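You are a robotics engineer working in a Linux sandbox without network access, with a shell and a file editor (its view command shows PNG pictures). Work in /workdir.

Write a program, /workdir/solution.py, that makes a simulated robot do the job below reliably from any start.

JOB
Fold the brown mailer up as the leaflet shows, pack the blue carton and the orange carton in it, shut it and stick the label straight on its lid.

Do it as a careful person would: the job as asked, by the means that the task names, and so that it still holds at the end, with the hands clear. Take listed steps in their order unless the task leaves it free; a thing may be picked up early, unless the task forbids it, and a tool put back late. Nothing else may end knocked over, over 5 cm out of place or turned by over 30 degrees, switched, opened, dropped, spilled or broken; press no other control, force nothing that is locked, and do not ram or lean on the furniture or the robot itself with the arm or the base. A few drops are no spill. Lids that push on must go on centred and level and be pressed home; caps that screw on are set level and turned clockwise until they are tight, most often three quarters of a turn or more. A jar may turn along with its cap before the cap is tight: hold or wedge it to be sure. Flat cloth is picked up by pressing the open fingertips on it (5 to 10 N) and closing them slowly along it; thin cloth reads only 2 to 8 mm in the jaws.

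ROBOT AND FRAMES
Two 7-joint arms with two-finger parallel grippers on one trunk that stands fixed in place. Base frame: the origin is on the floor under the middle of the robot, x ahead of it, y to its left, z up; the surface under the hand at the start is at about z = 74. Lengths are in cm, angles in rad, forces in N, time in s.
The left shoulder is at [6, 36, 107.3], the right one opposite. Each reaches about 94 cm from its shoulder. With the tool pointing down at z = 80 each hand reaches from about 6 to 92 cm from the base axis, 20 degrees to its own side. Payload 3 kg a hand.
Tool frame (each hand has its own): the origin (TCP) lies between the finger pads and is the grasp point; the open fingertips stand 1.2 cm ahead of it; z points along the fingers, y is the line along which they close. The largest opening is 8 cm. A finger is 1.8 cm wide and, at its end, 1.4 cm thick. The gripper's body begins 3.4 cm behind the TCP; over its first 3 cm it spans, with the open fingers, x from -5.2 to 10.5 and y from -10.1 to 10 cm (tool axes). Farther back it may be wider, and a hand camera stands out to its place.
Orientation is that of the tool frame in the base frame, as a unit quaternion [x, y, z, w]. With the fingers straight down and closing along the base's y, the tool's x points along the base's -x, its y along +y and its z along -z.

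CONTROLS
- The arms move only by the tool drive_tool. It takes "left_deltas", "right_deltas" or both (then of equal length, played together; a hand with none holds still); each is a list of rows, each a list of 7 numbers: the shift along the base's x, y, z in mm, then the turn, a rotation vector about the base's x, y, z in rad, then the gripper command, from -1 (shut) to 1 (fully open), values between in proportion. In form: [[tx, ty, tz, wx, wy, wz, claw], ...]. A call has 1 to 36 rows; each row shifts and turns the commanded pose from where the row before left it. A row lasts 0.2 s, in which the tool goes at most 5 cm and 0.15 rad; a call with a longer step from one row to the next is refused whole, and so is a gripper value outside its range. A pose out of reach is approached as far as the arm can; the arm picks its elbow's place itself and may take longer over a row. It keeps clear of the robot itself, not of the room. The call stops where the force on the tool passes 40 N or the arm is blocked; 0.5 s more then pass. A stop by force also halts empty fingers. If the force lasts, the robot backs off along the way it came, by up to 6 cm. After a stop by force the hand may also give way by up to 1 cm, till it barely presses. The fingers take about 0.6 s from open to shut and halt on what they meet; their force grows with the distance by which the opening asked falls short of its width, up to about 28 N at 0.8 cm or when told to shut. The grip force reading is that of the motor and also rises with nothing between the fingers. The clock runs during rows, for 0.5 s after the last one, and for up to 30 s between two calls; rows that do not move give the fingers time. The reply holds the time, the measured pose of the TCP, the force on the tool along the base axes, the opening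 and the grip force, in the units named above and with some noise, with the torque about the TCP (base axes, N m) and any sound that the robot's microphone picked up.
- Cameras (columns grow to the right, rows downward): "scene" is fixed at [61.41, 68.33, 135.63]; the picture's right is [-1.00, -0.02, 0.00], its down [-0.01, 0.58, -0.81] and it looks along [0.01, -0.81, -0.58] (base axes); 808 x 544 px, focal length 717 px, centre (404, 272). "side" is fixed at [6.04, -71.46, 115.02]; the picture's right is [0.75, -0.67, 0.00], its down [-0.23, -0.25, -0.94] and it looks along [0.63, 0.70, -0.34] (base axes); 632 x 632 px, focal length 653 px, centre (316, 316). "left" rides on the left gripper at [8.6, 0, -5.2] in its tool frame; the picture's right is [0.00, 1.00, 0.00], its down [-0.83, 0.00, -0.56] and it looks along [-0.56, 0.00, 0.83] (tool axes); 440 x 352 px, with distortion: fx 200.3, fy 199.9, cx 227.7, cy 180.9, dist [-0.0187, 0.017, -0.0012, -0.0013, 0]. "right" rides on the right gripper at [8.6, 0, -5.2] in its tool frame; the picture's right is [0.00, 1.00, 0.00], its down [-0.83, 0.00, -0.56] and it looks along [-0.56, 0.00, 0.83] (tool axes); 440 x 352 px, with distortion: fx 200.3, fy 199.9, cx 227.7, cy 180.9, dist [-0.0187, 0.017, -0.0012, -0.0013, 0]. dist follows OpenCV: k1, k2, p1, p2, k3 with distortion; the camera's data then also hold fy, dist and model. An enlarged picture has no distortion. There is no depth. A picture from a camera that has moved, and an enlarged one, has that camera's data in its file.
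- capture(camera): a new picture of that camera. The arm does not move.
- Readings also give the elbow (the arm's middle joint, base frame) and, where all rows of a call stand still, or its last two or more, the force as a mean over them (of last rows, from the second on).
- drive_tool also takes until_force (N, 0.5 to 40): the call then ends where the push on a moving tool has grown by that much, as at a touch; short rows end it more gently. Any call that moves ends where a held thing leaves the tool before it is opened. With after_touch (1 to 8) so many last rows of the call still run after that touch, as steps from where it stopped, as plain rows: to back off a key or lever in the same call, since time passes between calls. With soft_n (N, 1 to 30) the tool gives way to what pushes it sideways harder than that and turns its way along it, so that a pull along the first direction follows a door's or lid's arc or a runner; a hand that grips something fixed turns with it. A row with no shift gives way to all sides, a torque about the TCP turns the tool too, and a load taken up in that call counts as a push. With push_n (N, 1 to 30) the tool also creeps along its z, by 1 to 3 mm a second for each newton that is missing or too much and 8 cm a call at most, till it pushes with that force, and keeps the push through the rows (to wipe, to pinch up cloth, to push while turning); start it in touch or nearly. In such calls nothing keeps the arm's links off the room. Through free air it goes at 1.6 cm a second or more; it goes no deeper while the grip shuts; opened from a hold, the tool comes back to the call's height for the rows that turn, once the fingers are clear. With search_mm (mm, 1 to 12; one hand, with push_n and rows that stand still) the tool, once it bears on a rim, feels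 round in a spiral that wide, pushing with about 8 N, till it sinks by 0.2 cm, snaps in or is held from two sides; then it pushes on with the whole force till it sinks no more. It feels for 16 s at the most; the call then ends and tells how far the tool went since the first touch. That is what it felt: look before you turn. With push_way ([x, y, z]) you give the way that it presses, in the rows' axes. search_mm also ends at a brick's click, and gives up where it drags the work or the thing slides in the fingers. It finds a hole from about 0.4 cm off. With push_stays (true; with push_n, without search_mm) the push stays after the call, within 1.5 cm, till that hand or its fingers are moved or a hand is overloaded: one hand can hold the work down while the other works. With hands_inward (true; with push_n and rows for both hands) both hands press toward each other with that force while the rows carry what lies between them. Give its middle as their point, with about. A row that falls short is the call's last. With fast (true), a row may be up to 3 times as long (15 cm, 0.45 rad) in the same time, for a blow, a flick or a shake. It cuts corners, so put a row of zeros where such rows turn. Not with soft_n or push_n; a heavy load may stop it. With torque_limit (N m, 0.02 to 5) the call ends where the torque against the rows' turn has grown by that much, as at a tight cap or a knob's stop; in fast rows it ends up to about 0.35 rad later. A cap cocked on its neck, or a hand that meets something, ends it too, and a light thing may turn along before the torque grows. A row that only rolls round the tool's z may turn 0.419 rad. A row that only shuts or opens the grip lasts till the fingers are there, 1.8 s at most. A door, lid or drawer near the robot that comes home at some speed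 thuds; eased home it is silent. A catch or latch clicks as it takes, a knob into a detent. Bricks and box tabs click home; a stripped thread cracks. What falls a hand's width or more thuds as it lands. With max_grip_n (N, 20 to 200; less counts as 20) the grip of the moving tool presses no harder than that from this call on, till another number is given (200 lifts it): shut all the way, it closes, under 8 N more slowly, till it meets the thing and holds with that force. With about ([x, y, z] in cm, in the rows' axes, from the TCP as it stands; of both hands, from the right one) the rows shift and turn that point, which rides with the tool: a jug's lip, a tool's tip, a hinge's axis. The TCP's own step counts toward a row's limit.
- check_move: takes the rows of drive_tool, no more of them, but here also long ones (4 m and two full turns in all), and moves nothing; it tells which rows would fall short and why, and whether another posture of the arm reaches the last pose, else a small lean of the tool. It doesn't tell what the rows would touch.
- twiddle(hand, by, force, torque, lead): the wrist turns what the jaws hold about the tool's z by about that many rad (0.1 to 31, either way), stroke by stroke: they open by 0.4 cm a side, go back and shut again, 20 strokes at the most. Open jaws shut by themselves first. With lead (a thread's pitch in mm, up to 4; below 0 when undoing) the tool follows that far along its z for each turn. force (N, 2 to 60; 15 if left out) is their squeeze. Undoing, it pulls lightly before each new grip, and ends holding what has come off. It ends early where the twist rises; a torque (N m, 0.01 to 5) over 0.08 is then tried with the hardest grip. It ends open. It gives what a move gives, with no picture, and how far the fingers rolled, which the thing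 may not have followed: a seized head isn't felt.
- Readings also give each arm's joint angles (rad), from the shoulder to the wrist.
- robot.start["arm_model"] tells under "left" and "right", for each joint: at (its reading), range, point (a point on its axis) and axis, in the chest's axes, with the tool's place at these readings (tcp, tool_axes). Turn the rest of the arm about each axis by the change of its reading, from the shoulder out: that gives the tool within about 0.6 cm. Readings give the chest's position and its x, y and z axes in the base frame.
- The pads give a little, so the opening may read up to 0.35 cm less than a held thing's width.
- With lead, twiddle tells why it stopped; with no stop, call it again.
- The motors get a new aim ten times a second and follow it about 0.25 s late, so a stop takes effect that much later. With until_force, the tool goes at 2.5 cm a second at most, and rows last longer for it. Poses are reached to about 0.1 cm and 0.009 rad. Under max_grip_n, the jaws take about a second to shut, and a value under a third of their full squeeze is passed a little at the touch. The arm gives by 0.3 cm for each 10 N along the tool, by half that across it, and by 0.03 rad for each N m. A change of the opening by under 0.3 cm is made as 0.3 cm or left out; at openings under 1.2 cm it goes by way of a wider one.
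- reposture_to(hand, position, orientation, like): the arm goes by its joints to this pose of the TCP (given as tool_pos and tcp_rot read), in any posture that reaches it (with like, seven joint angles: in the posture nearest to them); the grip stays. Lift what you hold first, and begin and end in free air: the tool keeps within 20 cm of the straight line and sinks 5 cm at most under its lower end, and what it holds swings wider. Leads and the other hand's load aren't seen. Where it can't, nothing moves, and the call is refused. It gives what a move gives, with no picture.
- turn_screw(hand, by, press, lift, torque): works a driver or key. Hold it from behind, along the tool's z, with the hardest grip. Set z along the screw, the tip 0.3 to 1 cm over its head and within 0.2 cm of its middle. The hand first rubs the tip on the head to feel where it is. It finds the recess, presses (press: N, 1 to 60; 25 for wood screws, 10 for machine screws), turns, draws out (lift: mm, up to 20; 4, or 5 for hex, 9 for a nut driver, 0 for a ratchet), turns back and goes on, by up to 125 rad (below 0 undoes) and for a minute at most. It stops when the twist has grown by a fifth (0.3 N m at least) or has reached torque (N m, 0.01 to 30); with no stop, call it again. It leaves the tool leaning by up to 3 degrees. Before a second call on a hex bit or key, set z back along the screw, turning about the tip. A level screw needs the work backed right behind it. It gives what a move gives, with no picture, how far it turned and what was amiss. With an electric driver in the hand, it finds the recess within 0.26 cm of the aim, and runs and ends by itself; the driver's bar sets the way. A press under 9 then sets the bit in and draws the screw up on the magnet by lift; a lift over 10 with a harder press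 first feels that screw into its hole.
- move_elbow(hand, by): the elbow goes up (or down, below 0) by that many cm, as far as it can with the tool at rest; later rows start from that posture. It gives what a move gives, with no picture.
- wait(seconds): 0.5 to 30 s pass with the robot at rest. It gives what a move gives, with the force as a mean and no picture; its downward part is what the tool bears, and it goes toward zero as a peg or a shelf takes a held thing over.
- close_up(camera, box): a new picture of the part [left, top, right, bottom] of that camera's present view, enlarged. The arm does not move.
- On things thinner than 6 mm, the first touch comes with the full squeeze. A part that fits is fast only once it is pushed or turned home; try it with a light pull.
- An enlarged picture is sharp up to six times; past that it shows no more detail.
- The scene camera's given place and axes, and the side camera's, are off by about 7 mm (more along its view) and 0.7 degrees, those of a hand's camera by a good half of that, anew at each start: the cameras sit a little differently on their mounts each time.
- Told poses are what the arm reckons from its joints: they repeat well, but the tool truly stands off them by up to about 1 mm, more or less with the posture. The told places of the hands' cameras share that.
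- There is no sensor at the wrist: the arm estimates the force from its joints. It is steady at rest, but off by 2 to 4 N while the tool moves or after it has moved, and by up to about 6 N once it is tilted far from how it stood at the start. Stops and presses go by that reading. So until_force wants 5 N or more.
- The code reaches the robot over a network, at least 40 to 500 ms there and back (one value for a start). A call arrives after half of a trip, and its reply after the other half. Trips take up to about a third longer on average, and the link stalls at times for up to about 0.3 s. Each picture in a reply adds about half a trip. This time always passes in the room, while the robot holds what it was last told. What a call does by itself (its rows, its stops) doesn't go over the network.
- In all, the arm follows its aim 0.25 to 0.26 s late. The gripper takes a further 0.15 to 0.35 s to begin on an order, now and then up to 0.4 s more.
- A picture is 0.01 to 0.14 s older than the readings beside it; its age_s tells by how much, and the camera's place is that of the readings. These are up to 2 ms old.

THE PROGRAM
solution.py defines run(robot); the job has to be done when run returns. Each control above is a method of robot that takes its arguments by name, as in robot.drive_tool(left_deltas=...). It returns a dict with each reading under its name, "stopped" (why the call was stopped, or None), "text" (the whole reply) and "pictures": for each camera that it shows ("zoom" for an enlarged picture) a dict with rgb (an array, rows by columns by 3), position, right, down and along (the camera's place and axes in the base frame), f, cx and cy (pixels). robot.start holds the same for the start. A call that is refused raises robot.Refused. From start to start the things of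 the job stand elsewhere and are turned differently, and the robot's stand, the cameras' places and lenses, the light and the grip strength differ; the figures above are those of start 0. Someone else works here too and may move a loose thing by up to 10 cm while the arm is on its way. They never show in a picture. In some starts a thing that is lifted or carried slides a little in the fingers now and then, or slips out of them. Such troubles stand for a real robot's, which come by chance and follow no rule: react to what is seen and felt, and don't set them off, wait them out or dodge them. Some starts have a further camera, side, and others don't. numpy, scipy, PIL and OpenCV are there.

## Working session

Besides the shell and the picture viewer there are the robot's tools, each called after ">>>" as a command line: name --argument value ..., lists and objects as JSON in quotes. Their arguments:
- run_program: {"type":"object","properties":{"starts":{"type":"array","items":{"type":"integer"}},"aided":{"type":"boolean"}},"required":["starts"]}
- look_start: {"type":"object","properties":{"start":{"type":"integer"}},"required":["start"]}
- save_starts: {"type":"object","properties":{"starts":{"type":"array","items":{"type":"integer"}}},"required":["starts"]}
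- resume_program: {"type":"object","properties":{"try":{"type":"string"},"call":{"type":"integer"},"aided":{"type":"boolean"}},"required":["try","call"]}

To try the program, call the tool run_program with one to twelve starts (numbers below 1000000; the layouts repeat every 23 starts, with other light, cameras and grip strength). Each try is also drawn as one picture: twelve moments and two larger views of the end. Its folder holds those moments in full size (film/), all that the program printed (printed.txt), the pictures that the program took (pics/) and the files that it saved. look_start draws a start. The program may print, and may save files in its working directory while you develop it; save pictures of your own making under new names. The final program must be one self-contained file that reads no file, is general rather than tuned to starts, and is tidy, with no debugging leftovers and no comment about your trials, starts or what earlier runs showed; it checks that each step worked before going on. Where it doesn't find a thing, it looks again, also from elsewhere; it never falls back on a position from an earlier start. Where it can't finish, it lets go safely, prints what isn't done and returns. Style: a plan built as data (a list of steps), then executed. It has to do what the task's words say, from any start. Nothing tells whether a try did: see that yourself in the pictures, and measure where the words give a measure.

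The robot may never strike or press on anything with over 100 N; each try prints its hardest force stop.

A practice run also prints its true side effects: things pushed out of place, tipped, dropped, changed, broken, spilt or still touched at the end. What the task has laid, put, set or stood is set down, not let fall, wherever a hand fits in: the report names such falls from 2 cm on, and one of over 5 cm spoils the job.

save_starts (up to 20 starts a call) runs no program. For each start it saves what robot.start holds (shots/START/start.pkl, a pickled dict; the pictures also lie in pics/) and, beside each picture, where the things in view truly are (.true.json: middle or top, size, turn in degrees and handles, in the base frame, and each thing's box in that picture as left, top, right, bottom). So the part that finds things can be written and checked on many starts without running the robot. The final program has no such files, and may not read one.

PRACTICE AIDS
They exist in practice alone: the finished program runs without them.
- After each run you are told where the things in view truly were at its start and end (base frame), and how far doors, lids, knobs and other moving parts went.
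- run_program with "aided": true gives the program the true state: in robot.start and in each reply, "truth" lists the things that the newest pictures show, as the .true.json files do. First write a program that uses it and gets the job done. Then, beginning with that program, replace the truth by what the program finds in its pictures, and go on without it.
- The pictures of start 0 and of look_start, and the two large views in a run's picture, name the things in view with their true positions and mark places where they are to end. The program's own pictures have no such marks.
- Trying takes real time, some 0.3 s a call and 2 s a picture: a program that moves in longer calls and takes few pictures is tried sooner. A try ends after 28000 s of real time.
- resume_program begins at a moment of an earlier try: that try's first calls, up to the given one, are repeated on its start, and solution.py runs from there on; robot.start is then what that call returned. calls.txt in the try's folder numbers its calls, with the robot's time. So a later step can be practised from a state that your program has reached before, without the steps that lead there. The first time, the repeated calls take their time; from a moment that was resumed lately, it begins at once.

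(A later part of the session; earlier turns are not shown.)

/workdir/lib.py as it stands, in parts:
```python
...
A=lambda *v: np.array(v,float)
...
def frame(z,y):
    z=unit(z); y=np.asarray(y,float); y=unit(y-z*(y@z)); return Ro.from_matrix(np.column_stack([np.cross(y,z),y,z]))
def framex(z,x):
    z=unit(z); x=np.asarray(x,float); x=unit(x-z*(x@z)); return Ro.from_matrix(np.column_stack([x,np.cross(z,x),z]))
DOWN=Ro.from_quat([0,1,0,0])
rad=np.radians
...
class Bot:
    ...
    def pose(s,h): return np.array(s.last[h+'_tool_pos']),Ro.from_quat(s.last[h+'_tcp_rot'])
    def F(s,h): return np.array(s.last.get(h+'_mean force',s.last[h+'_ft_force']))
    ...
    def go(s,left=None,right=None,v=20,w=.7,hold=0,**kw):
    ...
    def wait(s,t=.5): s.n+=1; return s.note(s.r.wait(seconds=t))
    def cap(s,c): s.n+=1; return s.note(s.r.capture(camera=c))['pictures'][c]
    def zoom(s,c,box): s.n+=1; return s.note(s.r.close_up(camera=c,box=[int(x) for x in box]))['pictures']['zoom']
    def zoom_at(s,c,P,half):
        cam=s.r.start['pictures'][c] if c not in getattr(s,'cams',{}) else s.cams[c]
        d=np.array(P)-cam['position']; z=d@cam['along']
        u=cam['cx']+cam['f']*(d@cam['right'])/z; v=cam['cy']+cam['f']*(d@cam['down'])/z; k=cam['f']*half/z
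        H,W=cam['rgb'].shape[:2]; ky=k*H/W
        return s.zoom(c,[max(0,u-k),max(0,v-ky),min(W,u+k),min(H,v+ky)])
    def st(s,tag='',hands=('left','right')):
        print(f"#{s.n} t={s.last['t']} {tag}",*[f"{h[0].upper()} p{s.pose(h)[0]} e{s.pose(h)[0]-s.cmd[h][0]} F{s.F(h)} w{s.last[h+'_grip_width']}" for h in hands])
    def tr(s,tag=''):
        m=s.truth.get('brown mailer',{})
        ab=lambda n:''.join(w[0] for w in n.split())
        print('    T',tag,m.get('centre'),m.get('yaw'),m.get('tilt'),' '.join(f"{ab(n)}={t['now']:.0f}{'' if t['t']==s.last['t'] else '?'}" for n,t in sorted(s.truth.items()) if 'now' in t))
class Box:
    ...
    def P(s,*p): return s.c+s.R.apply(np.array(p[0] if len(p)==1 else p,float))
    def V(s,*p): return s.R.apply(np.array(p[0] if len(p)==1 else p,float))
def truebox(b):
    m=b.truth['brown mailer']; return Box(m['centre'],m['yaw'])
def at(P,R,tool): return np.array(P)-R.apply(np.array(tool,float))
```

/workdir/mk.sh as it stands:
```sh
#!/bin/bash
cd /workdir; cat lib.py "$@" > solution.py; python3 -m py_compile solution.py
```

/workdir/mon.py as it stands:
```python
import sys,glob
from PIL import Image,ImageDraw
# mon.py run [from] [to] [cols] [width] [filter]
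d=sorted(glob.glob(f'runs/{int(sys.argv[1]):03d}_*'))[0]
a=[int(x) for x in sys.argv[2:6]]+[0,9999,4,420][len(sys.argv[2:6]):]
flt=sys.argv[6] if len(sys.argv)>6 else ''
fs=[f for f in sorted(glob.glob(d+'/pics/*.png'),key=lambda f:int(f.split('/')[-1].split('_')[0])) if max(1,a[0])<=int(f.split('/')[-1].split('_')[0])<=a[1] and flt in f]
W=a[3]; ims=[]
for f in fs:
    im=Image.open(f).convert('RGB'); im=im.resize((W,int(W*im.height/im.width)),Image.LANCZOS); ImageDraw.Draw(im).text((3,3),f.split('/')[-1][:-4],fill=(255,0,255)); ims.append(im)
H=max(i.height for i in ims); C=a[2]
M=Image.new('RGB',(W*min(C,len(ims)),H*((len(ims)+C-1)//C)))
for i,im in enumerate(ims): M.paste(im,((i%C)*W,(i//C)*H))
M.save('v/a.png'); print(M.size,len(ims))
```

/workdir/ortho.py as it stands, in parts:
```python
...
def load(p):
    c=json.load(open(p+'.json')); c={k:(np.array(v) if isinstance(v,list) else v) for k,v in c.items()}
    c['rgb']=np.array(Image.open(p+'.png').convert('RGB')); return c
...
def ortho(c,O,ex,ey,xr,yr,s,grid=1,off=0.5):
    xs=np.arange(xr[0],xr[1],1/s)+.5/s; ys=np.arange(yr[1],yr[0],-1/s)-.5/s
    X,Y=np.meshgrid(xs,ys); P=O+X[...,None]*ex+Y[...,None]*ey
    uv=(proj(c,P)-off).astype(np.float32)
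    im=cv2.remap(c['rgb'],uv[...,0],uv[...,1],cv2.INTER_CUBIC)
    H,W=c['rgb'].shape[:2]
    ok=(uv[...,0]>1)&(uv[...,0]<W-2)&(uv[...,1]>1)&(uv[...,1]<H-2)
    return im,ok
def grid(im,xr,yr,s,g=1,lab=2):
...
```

>>> run_program --starts '[2]' --aided true

```text
start 2: the program ran to its end; ended at 75 s after 55 calls; force stops 1, the hardest at 40 N; side effects: pk mailer is still touched; pk mailer back is still touched; picture: runs/008_start2/film.png
truly, at the start (base frame, cm): brown mailer middle [58.9, -1.4, 74.1], turned -84.0 degrees; blue carton middle [77.7, -18.1, 75.1], turned 65.0 degrees; brown mailer inside top [59.3, -1.3, 74.3], turned -84.0 degrees; orange carton middle [58.6, -36.2, 75.1], turned 85.0 degrees; label middle [63.8, 31.1, 81.5], turned -115.0 degrees; brown mailer right front ear middle [52.2, -13.0, 74.1], turned to -0.0 degrees (shut 90.0, open 0.0); brown mailer right inner wall middle [60.7, -18.7, 74.1], turned to 0.0 degrees (shut 90.0, open 0.0); brown mailer right wall top middle [60.4, -15.8, 74.1], turned to 0.0 degrees (shut 90.0, open 0.0); brown mailer right outer wall middle [60.1, -12.8, 74.1], turned to -0.0 degrees (shut 90.0, open 0.0); label feeder middle [67.9, 29.1, 77.7], turned -115.0 degrees; brown mailer front wall middle [50.9, -2.2, 74.1], turned to 0.0 degrees (shut 90.0, open 0.0); brown mailer right back ear middle [67.9, -11.3, 74.1], turned to 0.0 degrees (shut 90.0, open 0.0); brown mailer left inner wall middle [57.0, 15.9, 74.1], turned to 0.0 degrees (shut 90.0, open 0.0); brown mailer back wall middle [66.9, -0.5, 74.1], turned to -0.0 degrees (shut 90.0, open 0.0); brown mailer left wall top middle [57.3, 13.0, 74.1], turned to 0.0 degrees (shut 90.0, open 0.0); brown mailer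 left back ear middle [65.6, 10.3, 74.1], turned to 0.0 degrees (shut 90.0, open 0.0)
truly, at the end (base frame, cm): brown mailer middle [60.4, -0.9, 74.1], turned -79.0 degrees; blue carton middle [77.7, -18.1, 75.1], turned 65.0 degrees; brown mailer inside top [60.8, -0.8, 74.3], turned -79.0 degrees; orange carton middle [58.6, -36.2, 75.1], turned 85.0 degrees; label middle [63.8, 31.1, 81.5], turned -115.0 degrees; brown mailer left outer wall middle [58.2, 10.4, 74.2], turned to 0.0 degrees (shut 90.0, open 0.0); brown mailer left back ear middle [66.1, 11.2, 74.2], turned to 0.1 degrees (shut 90.0, open 0.0); brown mailer back wall middle [68.3, 0.6, 74.2], turned to 0.0 degrees (shut 90.0, open 0.0); brown mailer front wall middle [52.5, -2.5, 74.2], turned to 1.2 degrees (shut 90.0, open 0.0); brown mailer left wall top middle [57.6, 13.3, 74.2], turned to 0.0 degrees (shut 90.0, open 0.0); brown mailer right front ear middle [54.7, -13.1, 74.2], turned to 0.0 degrees (shut 90.0, open 0.0); brown mailer left front ear middle [50.5, 8.2, 74.2], turned to 0.0 degrees (shut 90.0, open 0.0); brown mailer left inner wall middle [57.0, 16.2, 74.2], turned to -0.0 degrees (shut 90.0, open 0.0); brown mailer left lid wing middle [74.3, 11.6, 74.2], turned to 0.0 degrees (shut 90.0, open 0.0); brown mailer lid middle [76.1, 2.2, 74.2], turned to 0.0 degrees (shut 90.0, open 0.0); brown mailer right outer wall middle [62.6, -12.2, 74.2], turned to 0.0 degrees (shut 90.0, open 0.0)
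truly, parts that move: brown mailer right front ear turns from 90 (shut) to 0 (open) degrees: -0 at the start, -0 to -0 on the way, 0 at the end; brown mailer right inner wall turns from 90 (shut) to 0 (open) degrees: 0 at the start, 0 to 0 on the way, 0 at the end; brown mailer right wall top turns from 90 (shut) to 0 (open) degrees: 0 at the start, 0 to 0 on the way, -0 at the end; brown mailer right outer wall turns from 90 (shut) to 0 (open) degrees: -0 at the start, -0 to 0.1 on the way, 0 at the end; brown mailer front wall turns from 90 (shut) to 0 (open) degrees: 0 at the start, 0 to 4.6 on the way, 1.2 at the end; brown mailer right back ear turns from 90 (shut) to 0 (open) degrees: 0 at the start, 0 to 0 on the way, 0 at the end; brown mailer left inner wall turns from 90 (shut) to 0 (open) degrees: 0 at the start, 0 to 0 on the way, -0 at the end; brown mailer back wall turns from 90 (shut) to 0 (open) degrees: -0 at the start, -0 to -0 on the way, 0 at the end
1.28  4.97 75.76] e[0.03 0.01 1.02] F[-5.83  2.88 22.39] w5.02 R p[51.32 -7.24 81.95] e[-0.15 -0.03 -0.05] F[-0.76 -0.87  1.07] w8.01
    T  [58.9, -1.4, 74.1] -84.0 0 bw=0 fw=0 lbe=0 lfe=0 liw=-0 llw=0 low=0 lwt=-0 l=-0 rbe=0? rfe=-0 riw=0? row=-0 rwt=0?
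#5 t=9.2 pad R p[51.77 -6.17 75.6 ] e[-0.1  -0.01 -0.01] F[-0.15  0.26  2.17] w7.99
    -10.8 [-4. -1.  3.] 0.0    -10.7 [-5. -1.  4.] 0.0    -10.6 [-5. -1.  4.] 0.0    -10.5 [-4. -1.  4.] 0.0    -10.4 [-5. -1.  4.] 0.0    -10.3 [-7. -0.  4.] 0.0    -10.2 [-8. -1.  3.] 0.0
 [(0.0, [-8.0, -1.0, 3.0]), (0.1, [-7.0, -1.0, 1.0]), (1.5, [-6.0, -1.0, 0.0]), (4.6, [-5.0, -2.0, -1.0]), (0.4, [-0.0, -0.0, -0.0])]
    T  [59.0, -1.4, 74.1] -83.0 0 bw=0 fw=0 lbe=0 lfe=0 liw=-0 llw=0 low=0 lwt=-0 l=-0? rbe=0? rfe=-0 riw=0? row=0 rwt=-0
    T  [59.0, -1.4, 74.1] -83.0 0 bw=0 fw=0 lbe=0 lfe=0 liw=-0 llw=0 low=0 lwt=-0 l=0 rbe=0? rfe=-0 riw=0? row=0 rwt=-0?
#21 t=29.0 pad deep R p[51.95 -6.35 75.62] e[-0.11  0.    0.01] F[-0.87  0.39  2.14] w7.97
    -10.8 [-5. -2.  4.] 0.4    -10.7 [-3. -1.  2.] 0.4    -10.6 [-3. -1.  3.] 0.4    -10.5 [-5. -2.  4.] 0.4    -10.4 [-6. -1.  4.] 0.3    -10.3 [-8. -2.  5.] 0.3    -10.2 [-11.  -2.   3.] 0.3    -10.1 [-11.  -2.   3.] 0.3    -10.0 [-13.  -5.   4.] 0.2    -9.9 [-14.  -4.   4.] 0.2  STOP 44.9 stopped in row 1 (left hand): the force on the tool passed its limit at 40 N (the readings are from after the stop); the commanded pose is now the measured one

 [(0.3, [-0.0, -0.0, 0.0]), (0.2, [-4.0, -1.0, -0.0]), (0.2, [-2.0, -1.0, 0.0]), (0.2, [-2.0, -1.0, 0.0])]
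    T  [59.7, -1.2, 74.1] -81.0 0 bw=0 fw=0 lbe=0 lfe=0 liw=-0 llw=0 low=0 lwt=-0 l=0? rbe=0? rfe=0 riw=0? row=0 rwt=-0
    T  [59.7, -1.2, 74.1] -81.0 0 bw=0 fw=0 lbe=0 lfe=0 liw=-0 llw=0 low=0 lwt=-0 l=0 rbe=0? rfe=0 riw=0? row=0 rwt=-0?
#39 t=53.5 back R p[47.75 -7.05 75.27] e[ 0.03  0.03 -0.01] F[-0.47 -1.37  2.11] w0.0
    -10.8 [-3. -1.  4.] 0.2    -10.7 [-2. -1.  2.] 0.1    -10.6 [-3. -3.  2.] 0.1    -10.5 [-5. -2.  2.] 0.1    -10.4 [-6. -4.  3.] 0.1    -10.3 [-6. -4.  3.] 0.0    -10.2 [-6. -3.  2.] 0.0    -10.1 [-6. -5.  2.] 0.0    -10.0 [-5. -4.  2.] 0.0    -9.9 [-5. -3.  2.] 0.0
 [(0.6, [-3.0, -3.0, 1.0]), (1.1, [-2.0, -0.0, 0.0]), (1.1, [-1.0, -0.0, 0.0]), (1.2, [-1.0, -0.0, -0.0])]
    T  [60.4, -0.9, 74.1] -79.0 0 bw=0 fw=1 lbe=0 lfe=0 liw=-0 llw=0 low=0 lwt=0 l=0 rbe=0? rfe=0 riw=0? row=0 rwt=-0?
    T  [60.4, -0.9, 74.1] -79.0 0 bw=0 fw=1 lbe=0 lfe=0 liw=-0 llw=0 low=0 lwt=0 l=0 rbe=0? rfe=0 riw=0? row=0 rwt=-0?
```

```bash
cd /workdir; cat runs/008_start2/printed.txt | cut -c1-400
```

```text
#2 t=5.8  L p[61.28  4.97 75.76] e[0.03 0.01 1.02] F[-5.83  2.88 22.39] w5.02 R p[51.32 -7.24 81.95] e[-0.15 -0.03 -0.05] F[-0.76 -0.87  1.07] w8.01
    T  [58.9, -1.4, 74.1] -84.0 0 bw=0 fw=0 lbe=0 lfe=0 liw=-0 llw=0 low=0 lwt=-0 l=-0 rbe=0? rfe=-0 riw=0? row=-0 rwt=0?
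#5 t=9.2 pad R p[51.77 -6.17 75.6 ] e[-0.1  -0.01 -0.01] F[-0.15  0.26  2.17] w7.99
    -10.8 [-4. -1.  3.] 0.0    -10.7 [-5. -1.  4.] 0.0    -10.6 [-5. -1.  4.] 0.0    -10.5 [-4. -1.  4.] 0.0    -10.4 [-5. -1.  4.] 0.0    -10.3 [-7. -0.  4.] 0.0    -10.2 [-8. -1.  3.] 0.0
 [(0.0, [-8.0, -1.0, 3.0]), (0.1, [-7.0, -1.0, 1.0]), (1.5, [-6.0, -1.0, 0.0]), (4.6, [-5.0, -2.0, -1.0]), (0.4, [-0.0, -0.0, -0.0])]
    T  [59.0, -1.4, 74.1] -83.0 0 bw=0 fw=0 lbe=0 lfe=0 liw=-0 llw=0 low=0 lwt=-0 l=-0? rbe=0? rfe=-0 riw=0? row=0 rwt=-0
    T  [59.0, -1.4, 74.1] -83.0 0 bw=0 fw=0 lbe=0 lfe=0 liw=-0 llw=0 low=0 lwt=-0 l=0 rbe=0? rfe=-0 riw=0? row=0 rwt=-0?
#21 t=29.0 pad deep R p[51.95 -6.35 75.62] e[-0.11  0.    0.01] F[-0.87  0.39  2.14] w7.97
    -10.8 [-5. -2.  4.] 0.4    -10.7 [-3. -1.  2.] 0.4    -10.6 [-3. -1.  3.] 0.4    -10.5 [-5. -2.  4.] 0.4    -10.4 [-6. -1.  4.] 0.3    -10.3 [-8. -2.  5.] 0.3    -10.2 [-11.  -2.   3.] 0.3    -10.1 [-11.  -2.   3.] 0.3    -10.0 [-13.  -5.   4.] 0.2    -9.9 [-14.  -4.   4.] 0.2  STOP 44.9 stopped in row 1 (left hand): the force on the tool passed its limit at 40 N (the readings are from after t

 [(0.3, [-0.0, -0.0, 0.0]), (0.2, [-4.0, -1.0, -0.0]), (0.2, [-2.0, -1.0, 0.0]), (0.2, [-2.0, -1.0, 0.0])]
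    T  [59.7, -1.2, 74.1] -81.0 0 bw=0 fw=0 lbe=0 lfe=0 liw=-0 llw=0 low=0 lwt=-0 l=0? rbe=0? rfe=0 riw=0? row=0 rwt=-0
    T  [59.7, -1.2, 74.1] -81.0 0 bw=0 fw=0 lbe=0 lfe=0 liw=-0 llw=0 low=0 lwt=-0 l=0 rbe=0? rfe=0 riw=0? row=0 rwt=-0?
#39 t=53.5 back R p[47.75 -7.05 75.27] e[ 0.03  0.03 -0.01] F[-0.47 -1.37  2.11] w0.0
    -10.8 [-3. -1.  4.] 0.2    -10.7 [-2. -1.  2.] 0.1    -10.6 [-3. -3.  2.] 0.1    -10.5 [-5. -2.  2.] 0.1    -10.4 [-6. -4.  3.] 0.1    -10.3 [-6. -4.  3.] 0.0    -10.2 [-6. -3.  2.] 0.0    -10.1 [-6. -5.  2.] 0.0    -10.0 [-5. -4.  2.] 0.0    -9.9 [-5. -3.  2.] 0.0
 [(0.6, [-3.0, -3.0, 1.0]), (1.1, [-2.0, -0.0, 0.0]), (1.1, [-1.0, -0.0, 0.0]), (1.2, [-1.0, -0.0, -0.0])]
    T  [60.4, -0.9, 74.1] -79.0 0 bw=0 fw=1 lbe=0 lfe=0 liw=-0 llw=0 low=0 lwt=0 l=0 rbe=0? rfe=0 riw=0? row=0 rwt=-0?
    T  [60.4, -0.9, 74.1] -79.0 0 bw=0 fw=1 lbe=0 lfe=0 liw=-0 llw=0 low=0 lwt=0 l=0 rbe=0? rfe=0 riw=0? row=0 rwt=-0?
```

```bash
cd /workdir; python3 - <<'EOF'
from ortho import *
ims=[]
for s in range(23):
    acc=[]
    for cam in ('scene','side'):
        c=load(f'shots/{s}/pics/000_{cam}')
        im,ok=ortho(c,np.array([0,0,74.]),np.array([0,-1,0]),np.array([1,0,0]),(-60,60),(30,110),2.7)
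        im=im*ok[...,None]; acc.append(im)
    im=acc[0] if s!=99 else acc[1]
    im=grid(im.astype(np.uint8),(-60,60),(30,110),2.7,g=10,lab=10); cv2.putText(im,str(s),(20,30),0,.7,(255,255,255),2)
    ims.append(im)
ims.append(ims[0]*0)
Image.fromarray(np.vstack([np.hstack(ims[i*6:i*6+6]) for i in range(4)])).save('v/b.png')
EOF
cat > e4.py <<'EOF'
def run(robot):
    b=Bot(robot); B=truebox(b)
    b.zoom('left',[90,225,170,289])
    RL=frame(B.V(.5,0,-.866),B.V(0,-1,0))
    def lp(z,y): return at(B.P(-6,y,z),RL,[-0.6,0,1.2]),RL,8
    b.go(left=lp(4,1)); b.go(left=lp(0.1,1),v=4,hold=2); b.st(); 
    b.go(left=lp(0.1,-6.5),v=4,hold=2); b.st();  b.cap('side'); b.tr()
    b.go(left=lp(-.3,-6.5),v=4,hold=2)
    B=truebox(b)
    u=B.V(0,-1,0); ax=np.cross(u,[0,0,1])
    def fw(): return b.truth['front wall']['now']
    def p(a,r=4.6):
        # finger end under the flap
        tilt=20+a*.45
        R=framex(-u*math.cos(rad(tilt))+A(0,0,-1)*math.sin(rad(tilt)),[0,0,1])
        C=B.P(5,-5.42-r*math.cos(rad(a))-.15*math.sin(rad(a)),.15+r*math.sin(rad(a))-.15*math.cos(rad(a)))
        return at(C,R,[.8,0,1.1]),R,0
    q=p(-12); b.go(right=(q[0]+u*4+A(0,0,8),q[1],0)); b.go(right=(q[0]+u*4,q[1],0)); b.go(right=q,hold=2); b.st(); b.cap('side')
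    a0=-12
    for a in (15,30,45,60,75,90,105,120,135):
        b.go(right=[p(x) for x in np.linspace(a0,a,5)[1:]],v=5,hold=2); hi=fw(); F=b.F('right')
        if a in(45,105): b.zoom_at('side',B.P(3,-6,2),12)
        a0=max(-12,a-65); b.go(right=[p(x) for x in np.linspace(a,a0,6)[1:]],v=8); lo=fw(); b.wait(2); 
        print(a,hi,lo,fw(),F,b.F('right'))
    for t in (5,10,30): b.wait(t); print(t,fw())
    b.cap('side'); b.tr()
EOF
./mk.sh e4.py
```

```text
(no output)
```

View /workdir/v/b.png

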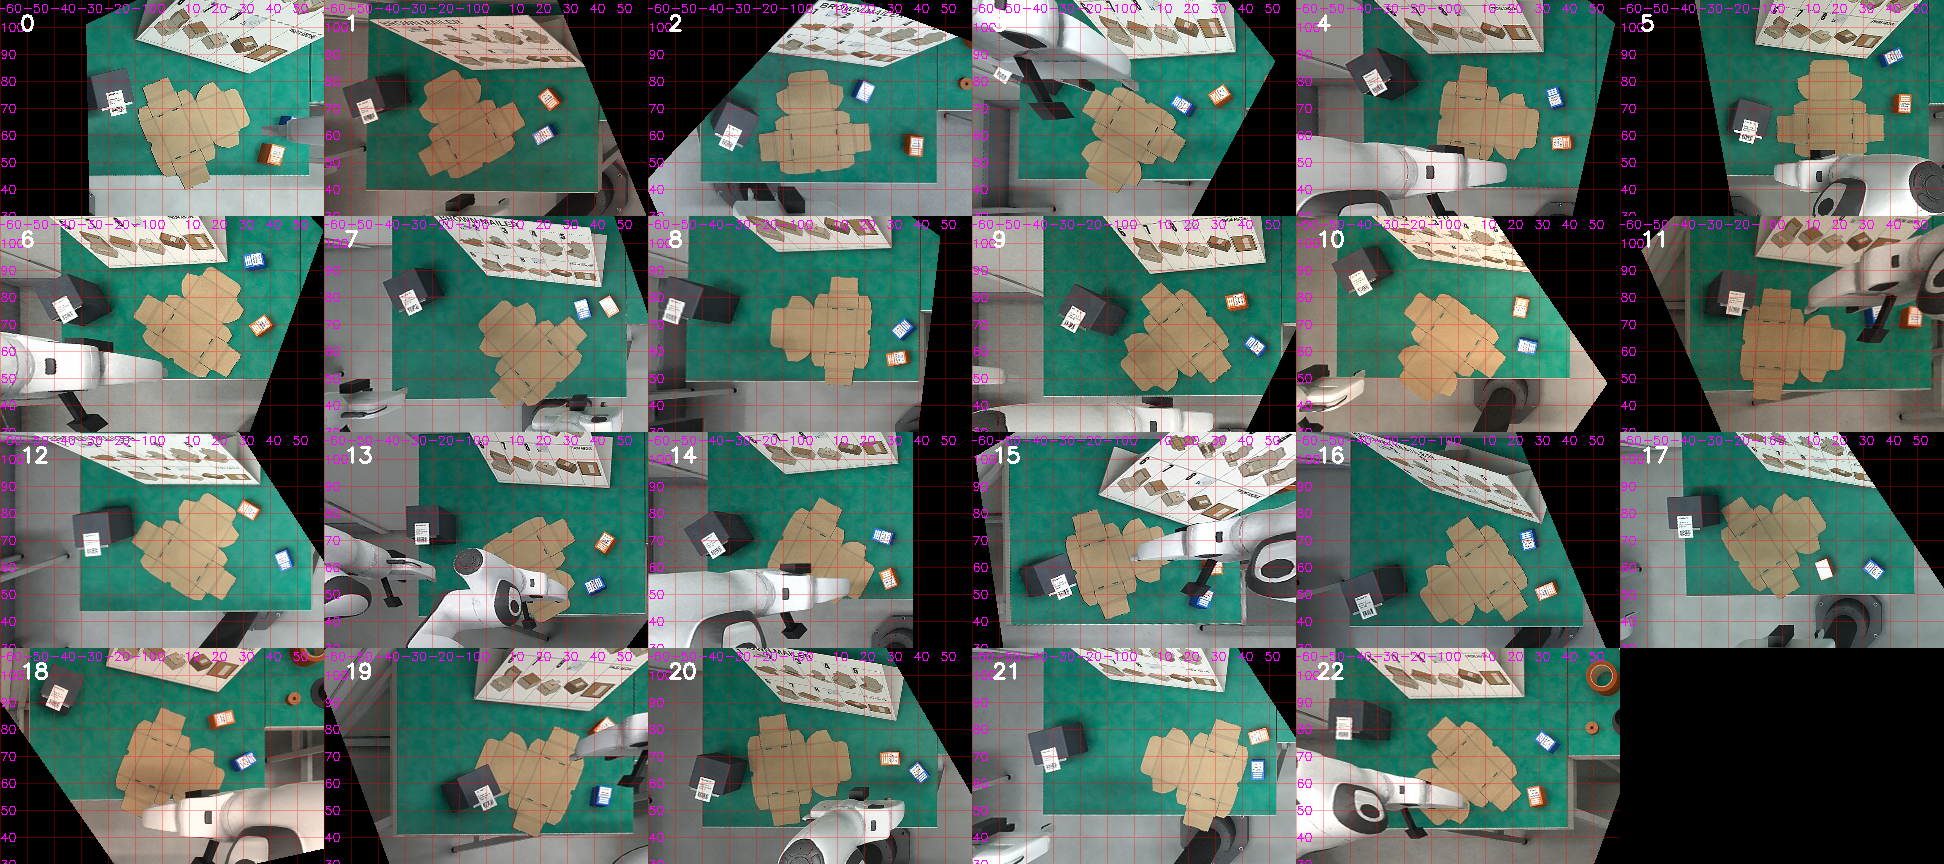

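>>> run_program --starts '[2]' --aided true

```text
start 2: the program ran to its end; ended at 135 s after 43 calls; force stops 0; side effects: pk mailer is still touched; pk mailer front is still touched; picture: runs/009_start2/film.png
truly, at the start (base frame, cm): brown mailer middle [58.9, -1.4, 74.1], turned -84.0 degrees; blue carton middle [77.7, -18.1, 75.1], turned 65.0 degrees; brown mailer inside top [59.3, -1.3, 74.3], turned -84.0 degrees; orange carton middle [58.6, -36.2, 75.1], turned 85.0 degrees; label middle [63.8, 31.1, 81.5], turned -115.0 degrees; brown mailer right front ear middle [52.2, -13.0, 74.1], turned to -0.0 degrees (shut 90.0, open 0.0); brown mailer right inner wall middle [60.7, -18.7, 74.1], turned to 0.0 degrees (shut 90.0, open 0.0); brown mailer right wall top middle [60.4, -15.8, 74.1], turned to 0.0 degrees (shut 90.0, open 0.0); brown mailer right outer wall middle [60.1, -12.8, 74.1], turned to -0.0 degrees (shut 90.0, open 0.0); label feeder middle [67.9, 29.1, 77.7], turned -115.0 degrees; brown mailer front wall middle [50.9, -2.2, 74.1], turned to 0.0 degrees (shut 90.0, open 0.0); brown mailer right back ear middle [67.9, -11.3, 74.1], turned to 0.0 degrees (shut 90.0, open 0.0); brown mailer left inner wall middle [57.0, 15.9, 74.1], turned to 0.0 degrees (shut 90.0, open 0.0); brown mailer back wall middle [66.9, -0.5, 74.1], turned to -0.0 degrees (shut 90.0, open 0.0); brown mailer left wall top middle [57.3, 13.0, 74.1], turned to 0.0 degrees (shut 90.0, open 0.0); brown mailer left back ear middle [65.6, 10.3, 74.1], turned to 0.0 degrees (shut 90.0, open 0.0)
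truly, at the end (base frame, cm): brown mailer middle [57.7, -1.4, 74.2], turned -83.0 degrees; blue carton middle [77.7, -18.1, 75.1], turned 65.0 degrees; brown mailer inside top [58.1, -1.3, 74.3], turned -83.0 degrees; orange carton middle [58.6, -36.2, 75.1], turned 85.0 degrees; label middle [63.8, 31.1, 81.5], turned -115.0 degrees; brown mailer left front ear middle [48.4, 8.3, 74.2], turned to 0.2 degrees (shut 90.0, open 0.0); brown mailer front wall middle [49.7, -2.4, 74.1], turned to -0.0 degrees (shut 90.0, open 0.0); brown mailer left outer wall middle [56.2, 10.0, 74.1], turned to 0.0 degrees (shut 90.0, open 0.0); brown mailer left wall top middle [55.8, 13.0, 74.2], turned to -0.0 degrees (shut 90.0, open 0.0); brown mailer right front ear middle [51.2, -13.2, 74.2], turned to 0.0 degrees (shut 90.0, open 0.0); brown mailer left inner wall middle [55.4, 15.9, 74.2], turned to -0.0 degrees (shut 90.0, open 0.0); brown mailer right outer wall middle [59.2, -12.8, 74.2], turned to 0.1 degrees (shut 90.0, open 0.0); brown mailer left back ear middle [64.1, 10.4, 74.2], turned to 0.0 degrees (shut 90.0, open 0.0); brown mailer right wall top middle [59.5, -15.7, 74.2], turned to -0.1 degrees (shut 90.0, open 0.0); brown mailer back wall middle [65.7, -0.3, 74.2], turned to 0.0 degrees (shut 90.0, open 0.0); brown mailer right inner wall middle [59.9, -18.7, 74.2], turned to -0.0 degrees (shut 90.0, open 0.0)
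truly, parts that move: brown mailer right front ear turns from 90 (shut) to 0 (open) degrees: -0 at the start, -0 to -0 on the way, 0 at the end; brown mailer right inner wall turns from 90 (shut) to 0 (open) degrees: 0 at the start, 0 to 0 on the way, -0 at the end; brown mailer right wall top turns from 90 (shut) to 0 (open) degrees: 0 at the start, -0.1 to 0 on the way, -0.1 at the end; brown mailer right outer wall turns from 90 (shut) to 0 (open) degrees: -0 at the start, -0 to 0.1 on the way, 0.1 at the end; brown mailer front wall turns from 90 (shut) to 0 (open) degrees: 0 at the start, 0 to 0 on the way, -0 at the end; brown mailer right back ear turns from 90 (shut) to 0 (open) degrees: 0 at the start, 0 to 0.1 on the way, 0.1 at the end; brown mailer left inner wall turns from 90 (shut) to 0 (open) degrees: 0 at the start, 0 to 0 on the way, -0 at the end; brown mailer back wall turns from 90 (shut) to 0 (open) degrees: -0 at the start, -0 to -0 on the way, 0 at the end
#3 t=6.0  L p[59.32  4.7  75.79] e[ 0.06 -0.05  0.35] F[-0.75  0.15  7.63] w8.01 R p[ 48.4  -19.2   99.37] e[-0.02  0.    0.01] F[ 0.78 -0.07 -0.04] w8.01
#4 t=9.2  L p[52.03  4.01 75.8 ] e[0.23 0.04 0.36] F[5.18 1.46 7.94] w7.94 R p[ 48.41 -19.2   99.36] e[-0.01  0.    0.  ] F[ 0.61 -0.22 -0.13] w8.01
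    T  [57.7, -1.4, 74.2] -83.0 0 bw=0 fw=-0 lbe=0 lfe=0 liw=0 llw=0? low=0 lwt=0 l=-0? rbe=0 rfe=0 riw=0? row=0 rwt=-0
#9 t=18.8  L p[52.03  4.01 75.79] e[0.23 0.04 0.75] F[ 3.51  1.87 17.82] w7.94 R p[ 49.   -11.41  78.76] e[ 1.76 -3.69  6.21] F[-0.01 -1.36  1.01] w0.0
15 -0.0 -0.0 -0.0 [0.08 0.73 0.18] [-0.31 -1.91  0.86]
30 -0.0 -0.0 -0.0 [-1.14 -0.42  1.77] [-0.52 -1.65  1.92]
45 -0.0 -0.0 -0.0 [-0.43 -0.5   1.13] [-0.05 -1.04  1.34]
60 -0.0 -0.0 -0.0 [-1.04 -0.64  1.59] [-0.03 -0.21  0.31]
75 -0.0 -0.0 -0.0 [-0.55 -0.56  1.22] [ 0.15 -1.4   2.21]
90 -0.0 -0.0 -0.0 [-0.13  0.31  1.75] [ 0.71 -2.05  0.44]
105 -0.0 -0.0 -0.0 [-0.39  1.04  1.18] [ 0.21 -0.38  1.4 ]
120 -0.0 -0.0 -0.0 [-0.84  1.08  0.55] [-0.12  0.4   1.84]
135 -0.0 -0.0 -0.0 [-0.58  0.39  0.94] [0.25 0.59 0.82]
5 -0.0
10 -0.0
30 -0.0
    T  [57.7, -1.4, 74.2] -83.0 0 bw=0 fw=-0 lbe=0 lfe=0 liw=-0 llw=0? low=0 lwt=-0 l=-0? rbe=0? rfe=0 riw=-0 row=0 rwt=-0
```

```bash
cd /workdir; python3 mon.py 9 0 14 3 520
```

```text
(1560, 520) 3
```

View /workdir/v/a.png

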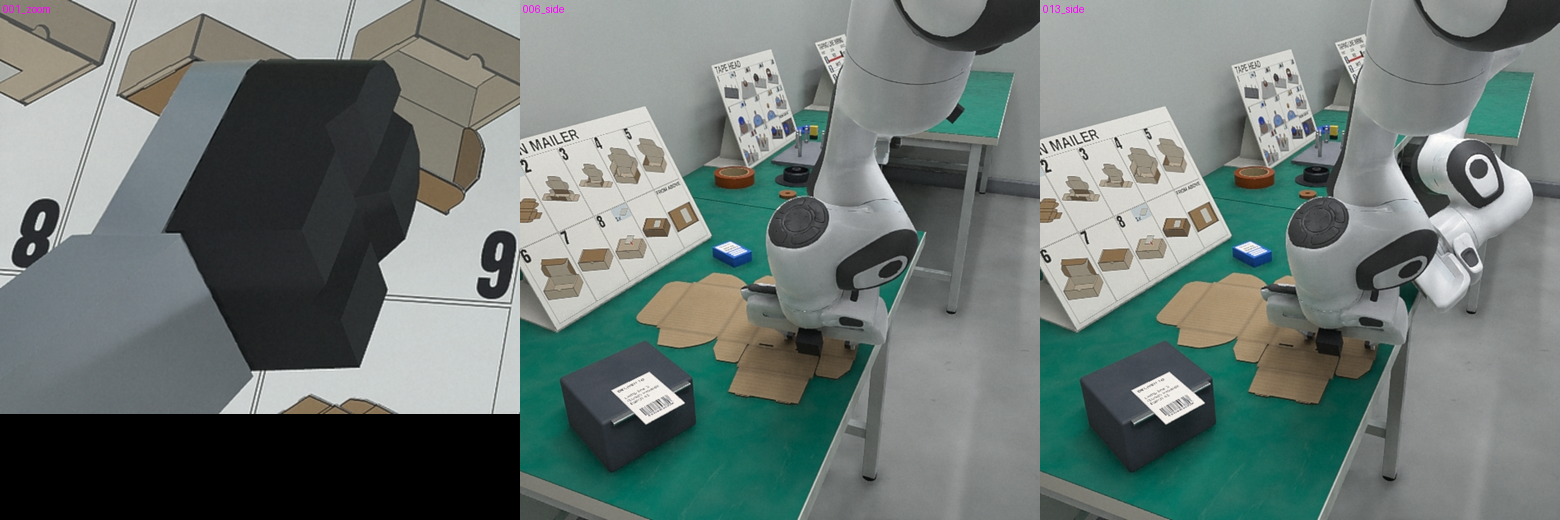

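```bash
cd /workdir; python3 -c "import matplotlib"
cat > e4.py <<'EOF'
def run(robot):
    b=Bot(robot); B=truebox(b)
    RL=frame([0,0,-1],B.V(0,-1,0))
    def lp(z,y,x=-7): return at(B.P(x,y,z),RL,[0,0,1.2]),RL,8
    b.go(left=lp(4,6,0),right=([45,-30,100],DOWN)); b.cap('side'); b.go(left=lp(0.1,6,0),v=4,hold=2); b.st(); 
    for y in (4,0,-3.5):
        b.go(left=lp(0.1,y,0),v=4); b.st('',['left']); b.tr()
    b.go(left=lp(3,-3.5,0)); B=truebox(b)
    if B.c[0]>50.5: return
    RL=frame(B.V(.35,0,-.866),B.V(0,-1,0))
    b.go(left=lp(3,0,-7.5)); b.go(left=lp(-.1,0,-7.5),v=4,hold=2); b.st()
    u=B.V(0,-1,0); ax=np.cross(u,[0,0,1]); R0=frame([0,0,-1],u)
    def fw(): return b.truth['front wall']['now']
    def p(a):
        R=Ro.from_rotvec(ax*rad(np.interp(a,[0,50,90,140],[-50,-40,-10,0])))*R0
        r=np.interp(a,[20,60],[5.2,4.3]); h=np.interp(a,[20,60],[0.2,1.0])
        C=B.P(6,-5.42-r*math.cos(rad(a))-.15*math.sin(rad(a)),.15+r*math.sin(rad(a))-.15*math.cos(rad(a)))
        return at(C,R,[0,4,h]),R,8
    q=p(-12); b.go(right=(q[0]+u*4+A(0,0,8),q[1],8)); b.go(right=(q[0]+u*4,q[1],8)); b.go(right=q,hold=2); b.st(); b.cap('side')
    if np.linalg.norm(b.pose('right')[0]-q[0])>1: return
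    a0=-12
    for a in (15,30,45,60,75,90,105,120,135):
        b.go(right=[p(x) for x in np.linspace(a0,a,5)[1:]],v=5,hold=2); hi=fw(); F=b.F('right')
        if a in(45,105): b.zoom_at('scene',B.P(3,-6,2),16)
        a0=max(-12,a-65); b.go(right=[p(x) for x in np.linspace(a,a0,6)[1:]],v=8); lo=fw(); b.wait(2); 
        print(a,hi,lo,fw(),F,b.F('right'))
    for t in (5,10,20): b.wait(t); print(t,fw())
    b.cap('side'); b.tr()
EOF
./mk.sh e4.py
```

```text
Traceback (most recent call last):
  File "<string>", line 1, in <module>
    import matplotlib
ModuleNotFoundError: No module named 'matplotlib'
```

>>> run_program --starts '[2]' --aided true

```text
start 2: the program ran to its end; ended at 12 s after 7 calls; force stops 0; side effects: none; picture: runs/010_start2/film.png
truly, at the start (base frame, cm): brown mailer middle [58.9, -1.4, 74.1], turned -84.0 degrees; blue carton middle [77.7, -18.1, 75.1], turned 65.0 degrees; brown mailer inside top [59.3, -1.3, 74.3], turned -84.0 degrees; orange carton middle [58.6, -36.2, 75.1], turned 85.0 degrees; label middle [63.8, 31.1, 81.5], turned -115.0 degrees; brown mailer right front ear middle [52.2, -13.0, 74.1], turned to -0.0 degrees (shut 90.0, open 0.0); brown mailer right inner wall middle [60.7, -18.7, 74.1], turned to 0.0 degrees (shut 90.0, open 0.0); brown mailer right wall top middle [60.4, -15.8, 74.1], turned to 0.0 degrees (shut 90.0, open 0.0); brown mailer right outer wall middle [60.1, -12.8, 74.1], turned to -0.0 degrees (shut 90.0, open 0.0); label feeder middle [67.9, 29.1, 77.7], turned -115.0 degrees; brown mailer front wall middle [50.9, -2.2, 74.1], turned to 0.0 degrees (shut 90.0, open 0.0); brown mailer right back ear middle [67.9, -11.3, 74.1], turned to 0.0 degrees (shut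 90.0, open 0.0); brown mailer left inner wall middle [57.0, 15.9, 74.1], turned to 0.0 degrees (shut 90.0, open 0.0); brown mailer back wall middle [66.9, -0.5, 74.1], turned to -0.0 degrees (shut 90.0, open 0.0); brown mailer left wall top middle [57.3, 13.0, 74.1], turned to 0.0 degrees (shut 90.0, open 0.0); brown mailer left back ear middle [65.6, 10.3, 74.1], turned to 0.0 degrees (shut 90.0, open 0.0)
truly, at the end (base frame, cm): brown mailer middle [57.7, -1.5, 74.2], turned -84.0 degrees; blue carton middle [77.7, -18.1, 75.1], turned 65.0 degrees; brown mailer inside top [58.1, -1.5, 74.3], turned -84.0 degrees; orange carton middle [58.6, -36.2, 75.1], turned 85.0 degrees; label middle [63.8, 31.1, 81.5], turned -115.0 degrees; brown mailer front wall middle [49.7, -2.4, 74.2], turned to -0.0 degrees (shut 90.0, open 0.0); brown mailer back wall middle [65.7, -0.6, 74.2], turned to 0.0 degrees (shut 90.0, open 0.0); brown mailer left outer wall middle [56.5, 9.9, 74.2], turned to 0.0 degrees (shut 90.0, open 0.0); brown mailer right outer wall middle [58.9, -12.9, 74.2], turned to 0.0 degrees (shut 90.0, open 0.0); brown mailer left front ear middle [48.7, 8.4, 74.2], turned to 0.0 degrees (shut 90.0, open 0.0); brown mailer right front ear middle [51.0, -13.2, 74.2], turned to 0.0 degrees (shut 90.0, open 0.0); brown mailer left wall top middle [56.1, 12.9, 74.2], turned to -0.0 degrees (shut 90.0, open 0.0); brown mailer right wall top middle [59.3, -15.9, 74.2], turned to 0.0 degrees (shut 90.0, open 0.0); brown mailer left back ear middle [64.4, 10.1, 74.2], turned to 0.2 degrees (shut 90.0, open 0.0); brown mailer right back ear middle [66.7, -11.4, 74.2], turned to 0.2 degrees (shut 90.0, open 0.0); brown mailer left inner wall middle [55.8, 15.8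, 74.2], turned to -0.0 degrees (shut 90.0, open 0.0)
truly, parts that move: brown mailer right front ear turns from 90 (shut) to 0 (open) degrees: -0 at the start, -0 to -0 on the way, 0 at the end; brown mailer right inner wall turns from 90 (shut) to 0 (open) degrees: 0 at the start, 0 to 0 on the way, 0 at the end; brown mailer right wall top turns from 90 (shut) to 0 (open) degrees: 0 at the start, 0 to 0 on the way, 0 at the end; brown mailer right outer wall turns from 90 (shut) to 0 (open) degrees: -0 at the start, -0 to 0.1 on the way, 0 at the end; brown mailer front wall turns from 90 (shut) to 0 (open) degrees: 0 at the start, 0 to 0.1 on the way, -0 at the end; brown mailer right back ear turns from 90 (shut) to 0 (open) degrees: 0 at the start, 0 to 0.2 on the way, 0.2 at the end; brown mailer left inner wall turns from 90 (shut) to 0 (open) degrees: 0 at the start, 0 to 0 on the way, -0 at the end; brown mailer back wall turns from 90 (shut) to 0 (open) degrees: -0 at the start, -0 to -0 on the way, 0 at the end
#3 t=5.8  L p[64.81 -0.74 75.53] e[-0.06  0.03  0.23] F[-1.67  2.24  3.89] w8.01 R p[ 44.94 -29.99 100.  ] e[-0.06  0.01  0.  ] F[-0.59 -0.31  1.23] w8.01
#4 t=7.2  L p[62.91 -0.94 75.53] e[0.03 0.04 0.23] F[1.5 2.2 4.2] w7.97
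    T  [58.7, -1.4, 74.1] -84.0 0 bw=-0 fw=0 lbe=0 liw=0? llw=0 low=0 lwt=-0 l=0 rbe=0 rfe=-0? riw=0? rlw=0 row=0 rwt=-0
#5 t=9.0  L p[58.95 -1.28 75.52] e[0.05 0.12 0.22] F[ 4.5 -0.1  4.7] w7.99
    T  [58.2, -1.4, 74.1] -84.0 0 bw=0 fw=0 lbe=0 lfe=0 liw=0? llw=0? low=0 lwt=-0 l=0 rbe=0 rfe=0 riw=0? rlw=0? row=0 rwt=0
#6 t=10.9  L p[55.39 -1.7  75.54] e[-0.03  0.07  0.24] F[ 3.1 -0.1  6. ] w7.96
    T  [57.7, -1.5, 74.1] -84.0 0 bw=0 fw=0 lbe=0 lfe=0 liw=-0 llw=0? low=0 lwt=-0 l=0? rbe=0 rfe=0 riw=0? rlw=0? row=0 rwt=0
```

```bash
cd /workdir
cat > e5.py <<'EOF'
def run(robot):
    b=Bot(robot); B=truebox(b)
    b.go(left=([45,35,105],DOWN)); b.cap('side')
    def fw(): return b.truth['front wall']['now']
    def trial(press,w1,a0):
        B=truebox(b)
        u=B.V(0,-1,0); ax=np.cross(u,[0,0,1]); R0=frame([0,0,-1],u)
        w0=7.5
        R=Ro.from_rotvec(ax*rad(a0))*R0
        T=at(B.P(3,-10.9,0.0),R,[0,w0/2,1.2])
        b.go(right=(T+[0,0,3],R,w0)); b.go(right=(T-[0,0,press],R,w0),v=4,hold=2); b.st('down',['right'])
        T=T-[0,0,press]
        b.go(right=(T,R,w1),hold=5); b.st('sq',['right']); print(b.last['right_grasp_force'],b.last['right_moment'],b.truth['brown mailer']['centre'])
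        piv=np.array([0,-(b.last['right_grip_width']/2+1.2),1.2]); Pv=T+R.apply(piv)
        for a in (0,2,4,7,10,15,20,28):
            Q=Ro.from_rotvec(ax*rad(a))*R0
            b.go(right=(at(Pv,Q,piv),Q,w1),w=.15); print('   ',a,fw(),b.F('right').round(0),b.last['right_grip_width'],b.last['right_grasp_force'],b.truth['brown mailer']['centre'])
            if a in(4,15): b.zoom_at('side',B.P(3,-7,2),8)
            if a>=10 and fw()<3: break
        hi=fw()
        b.go(right=(None,None,8),hold=3); b.go(right=(b.cmd['right'][0]+[0,0,4],None,8)); b.tr()
        return hi>15
    if trial(.6,6.0,-2.3): return
    if trial(.85,5.3,-2.3): return
EOF
./mk.sh e5.py
```

```text
(no output)
```

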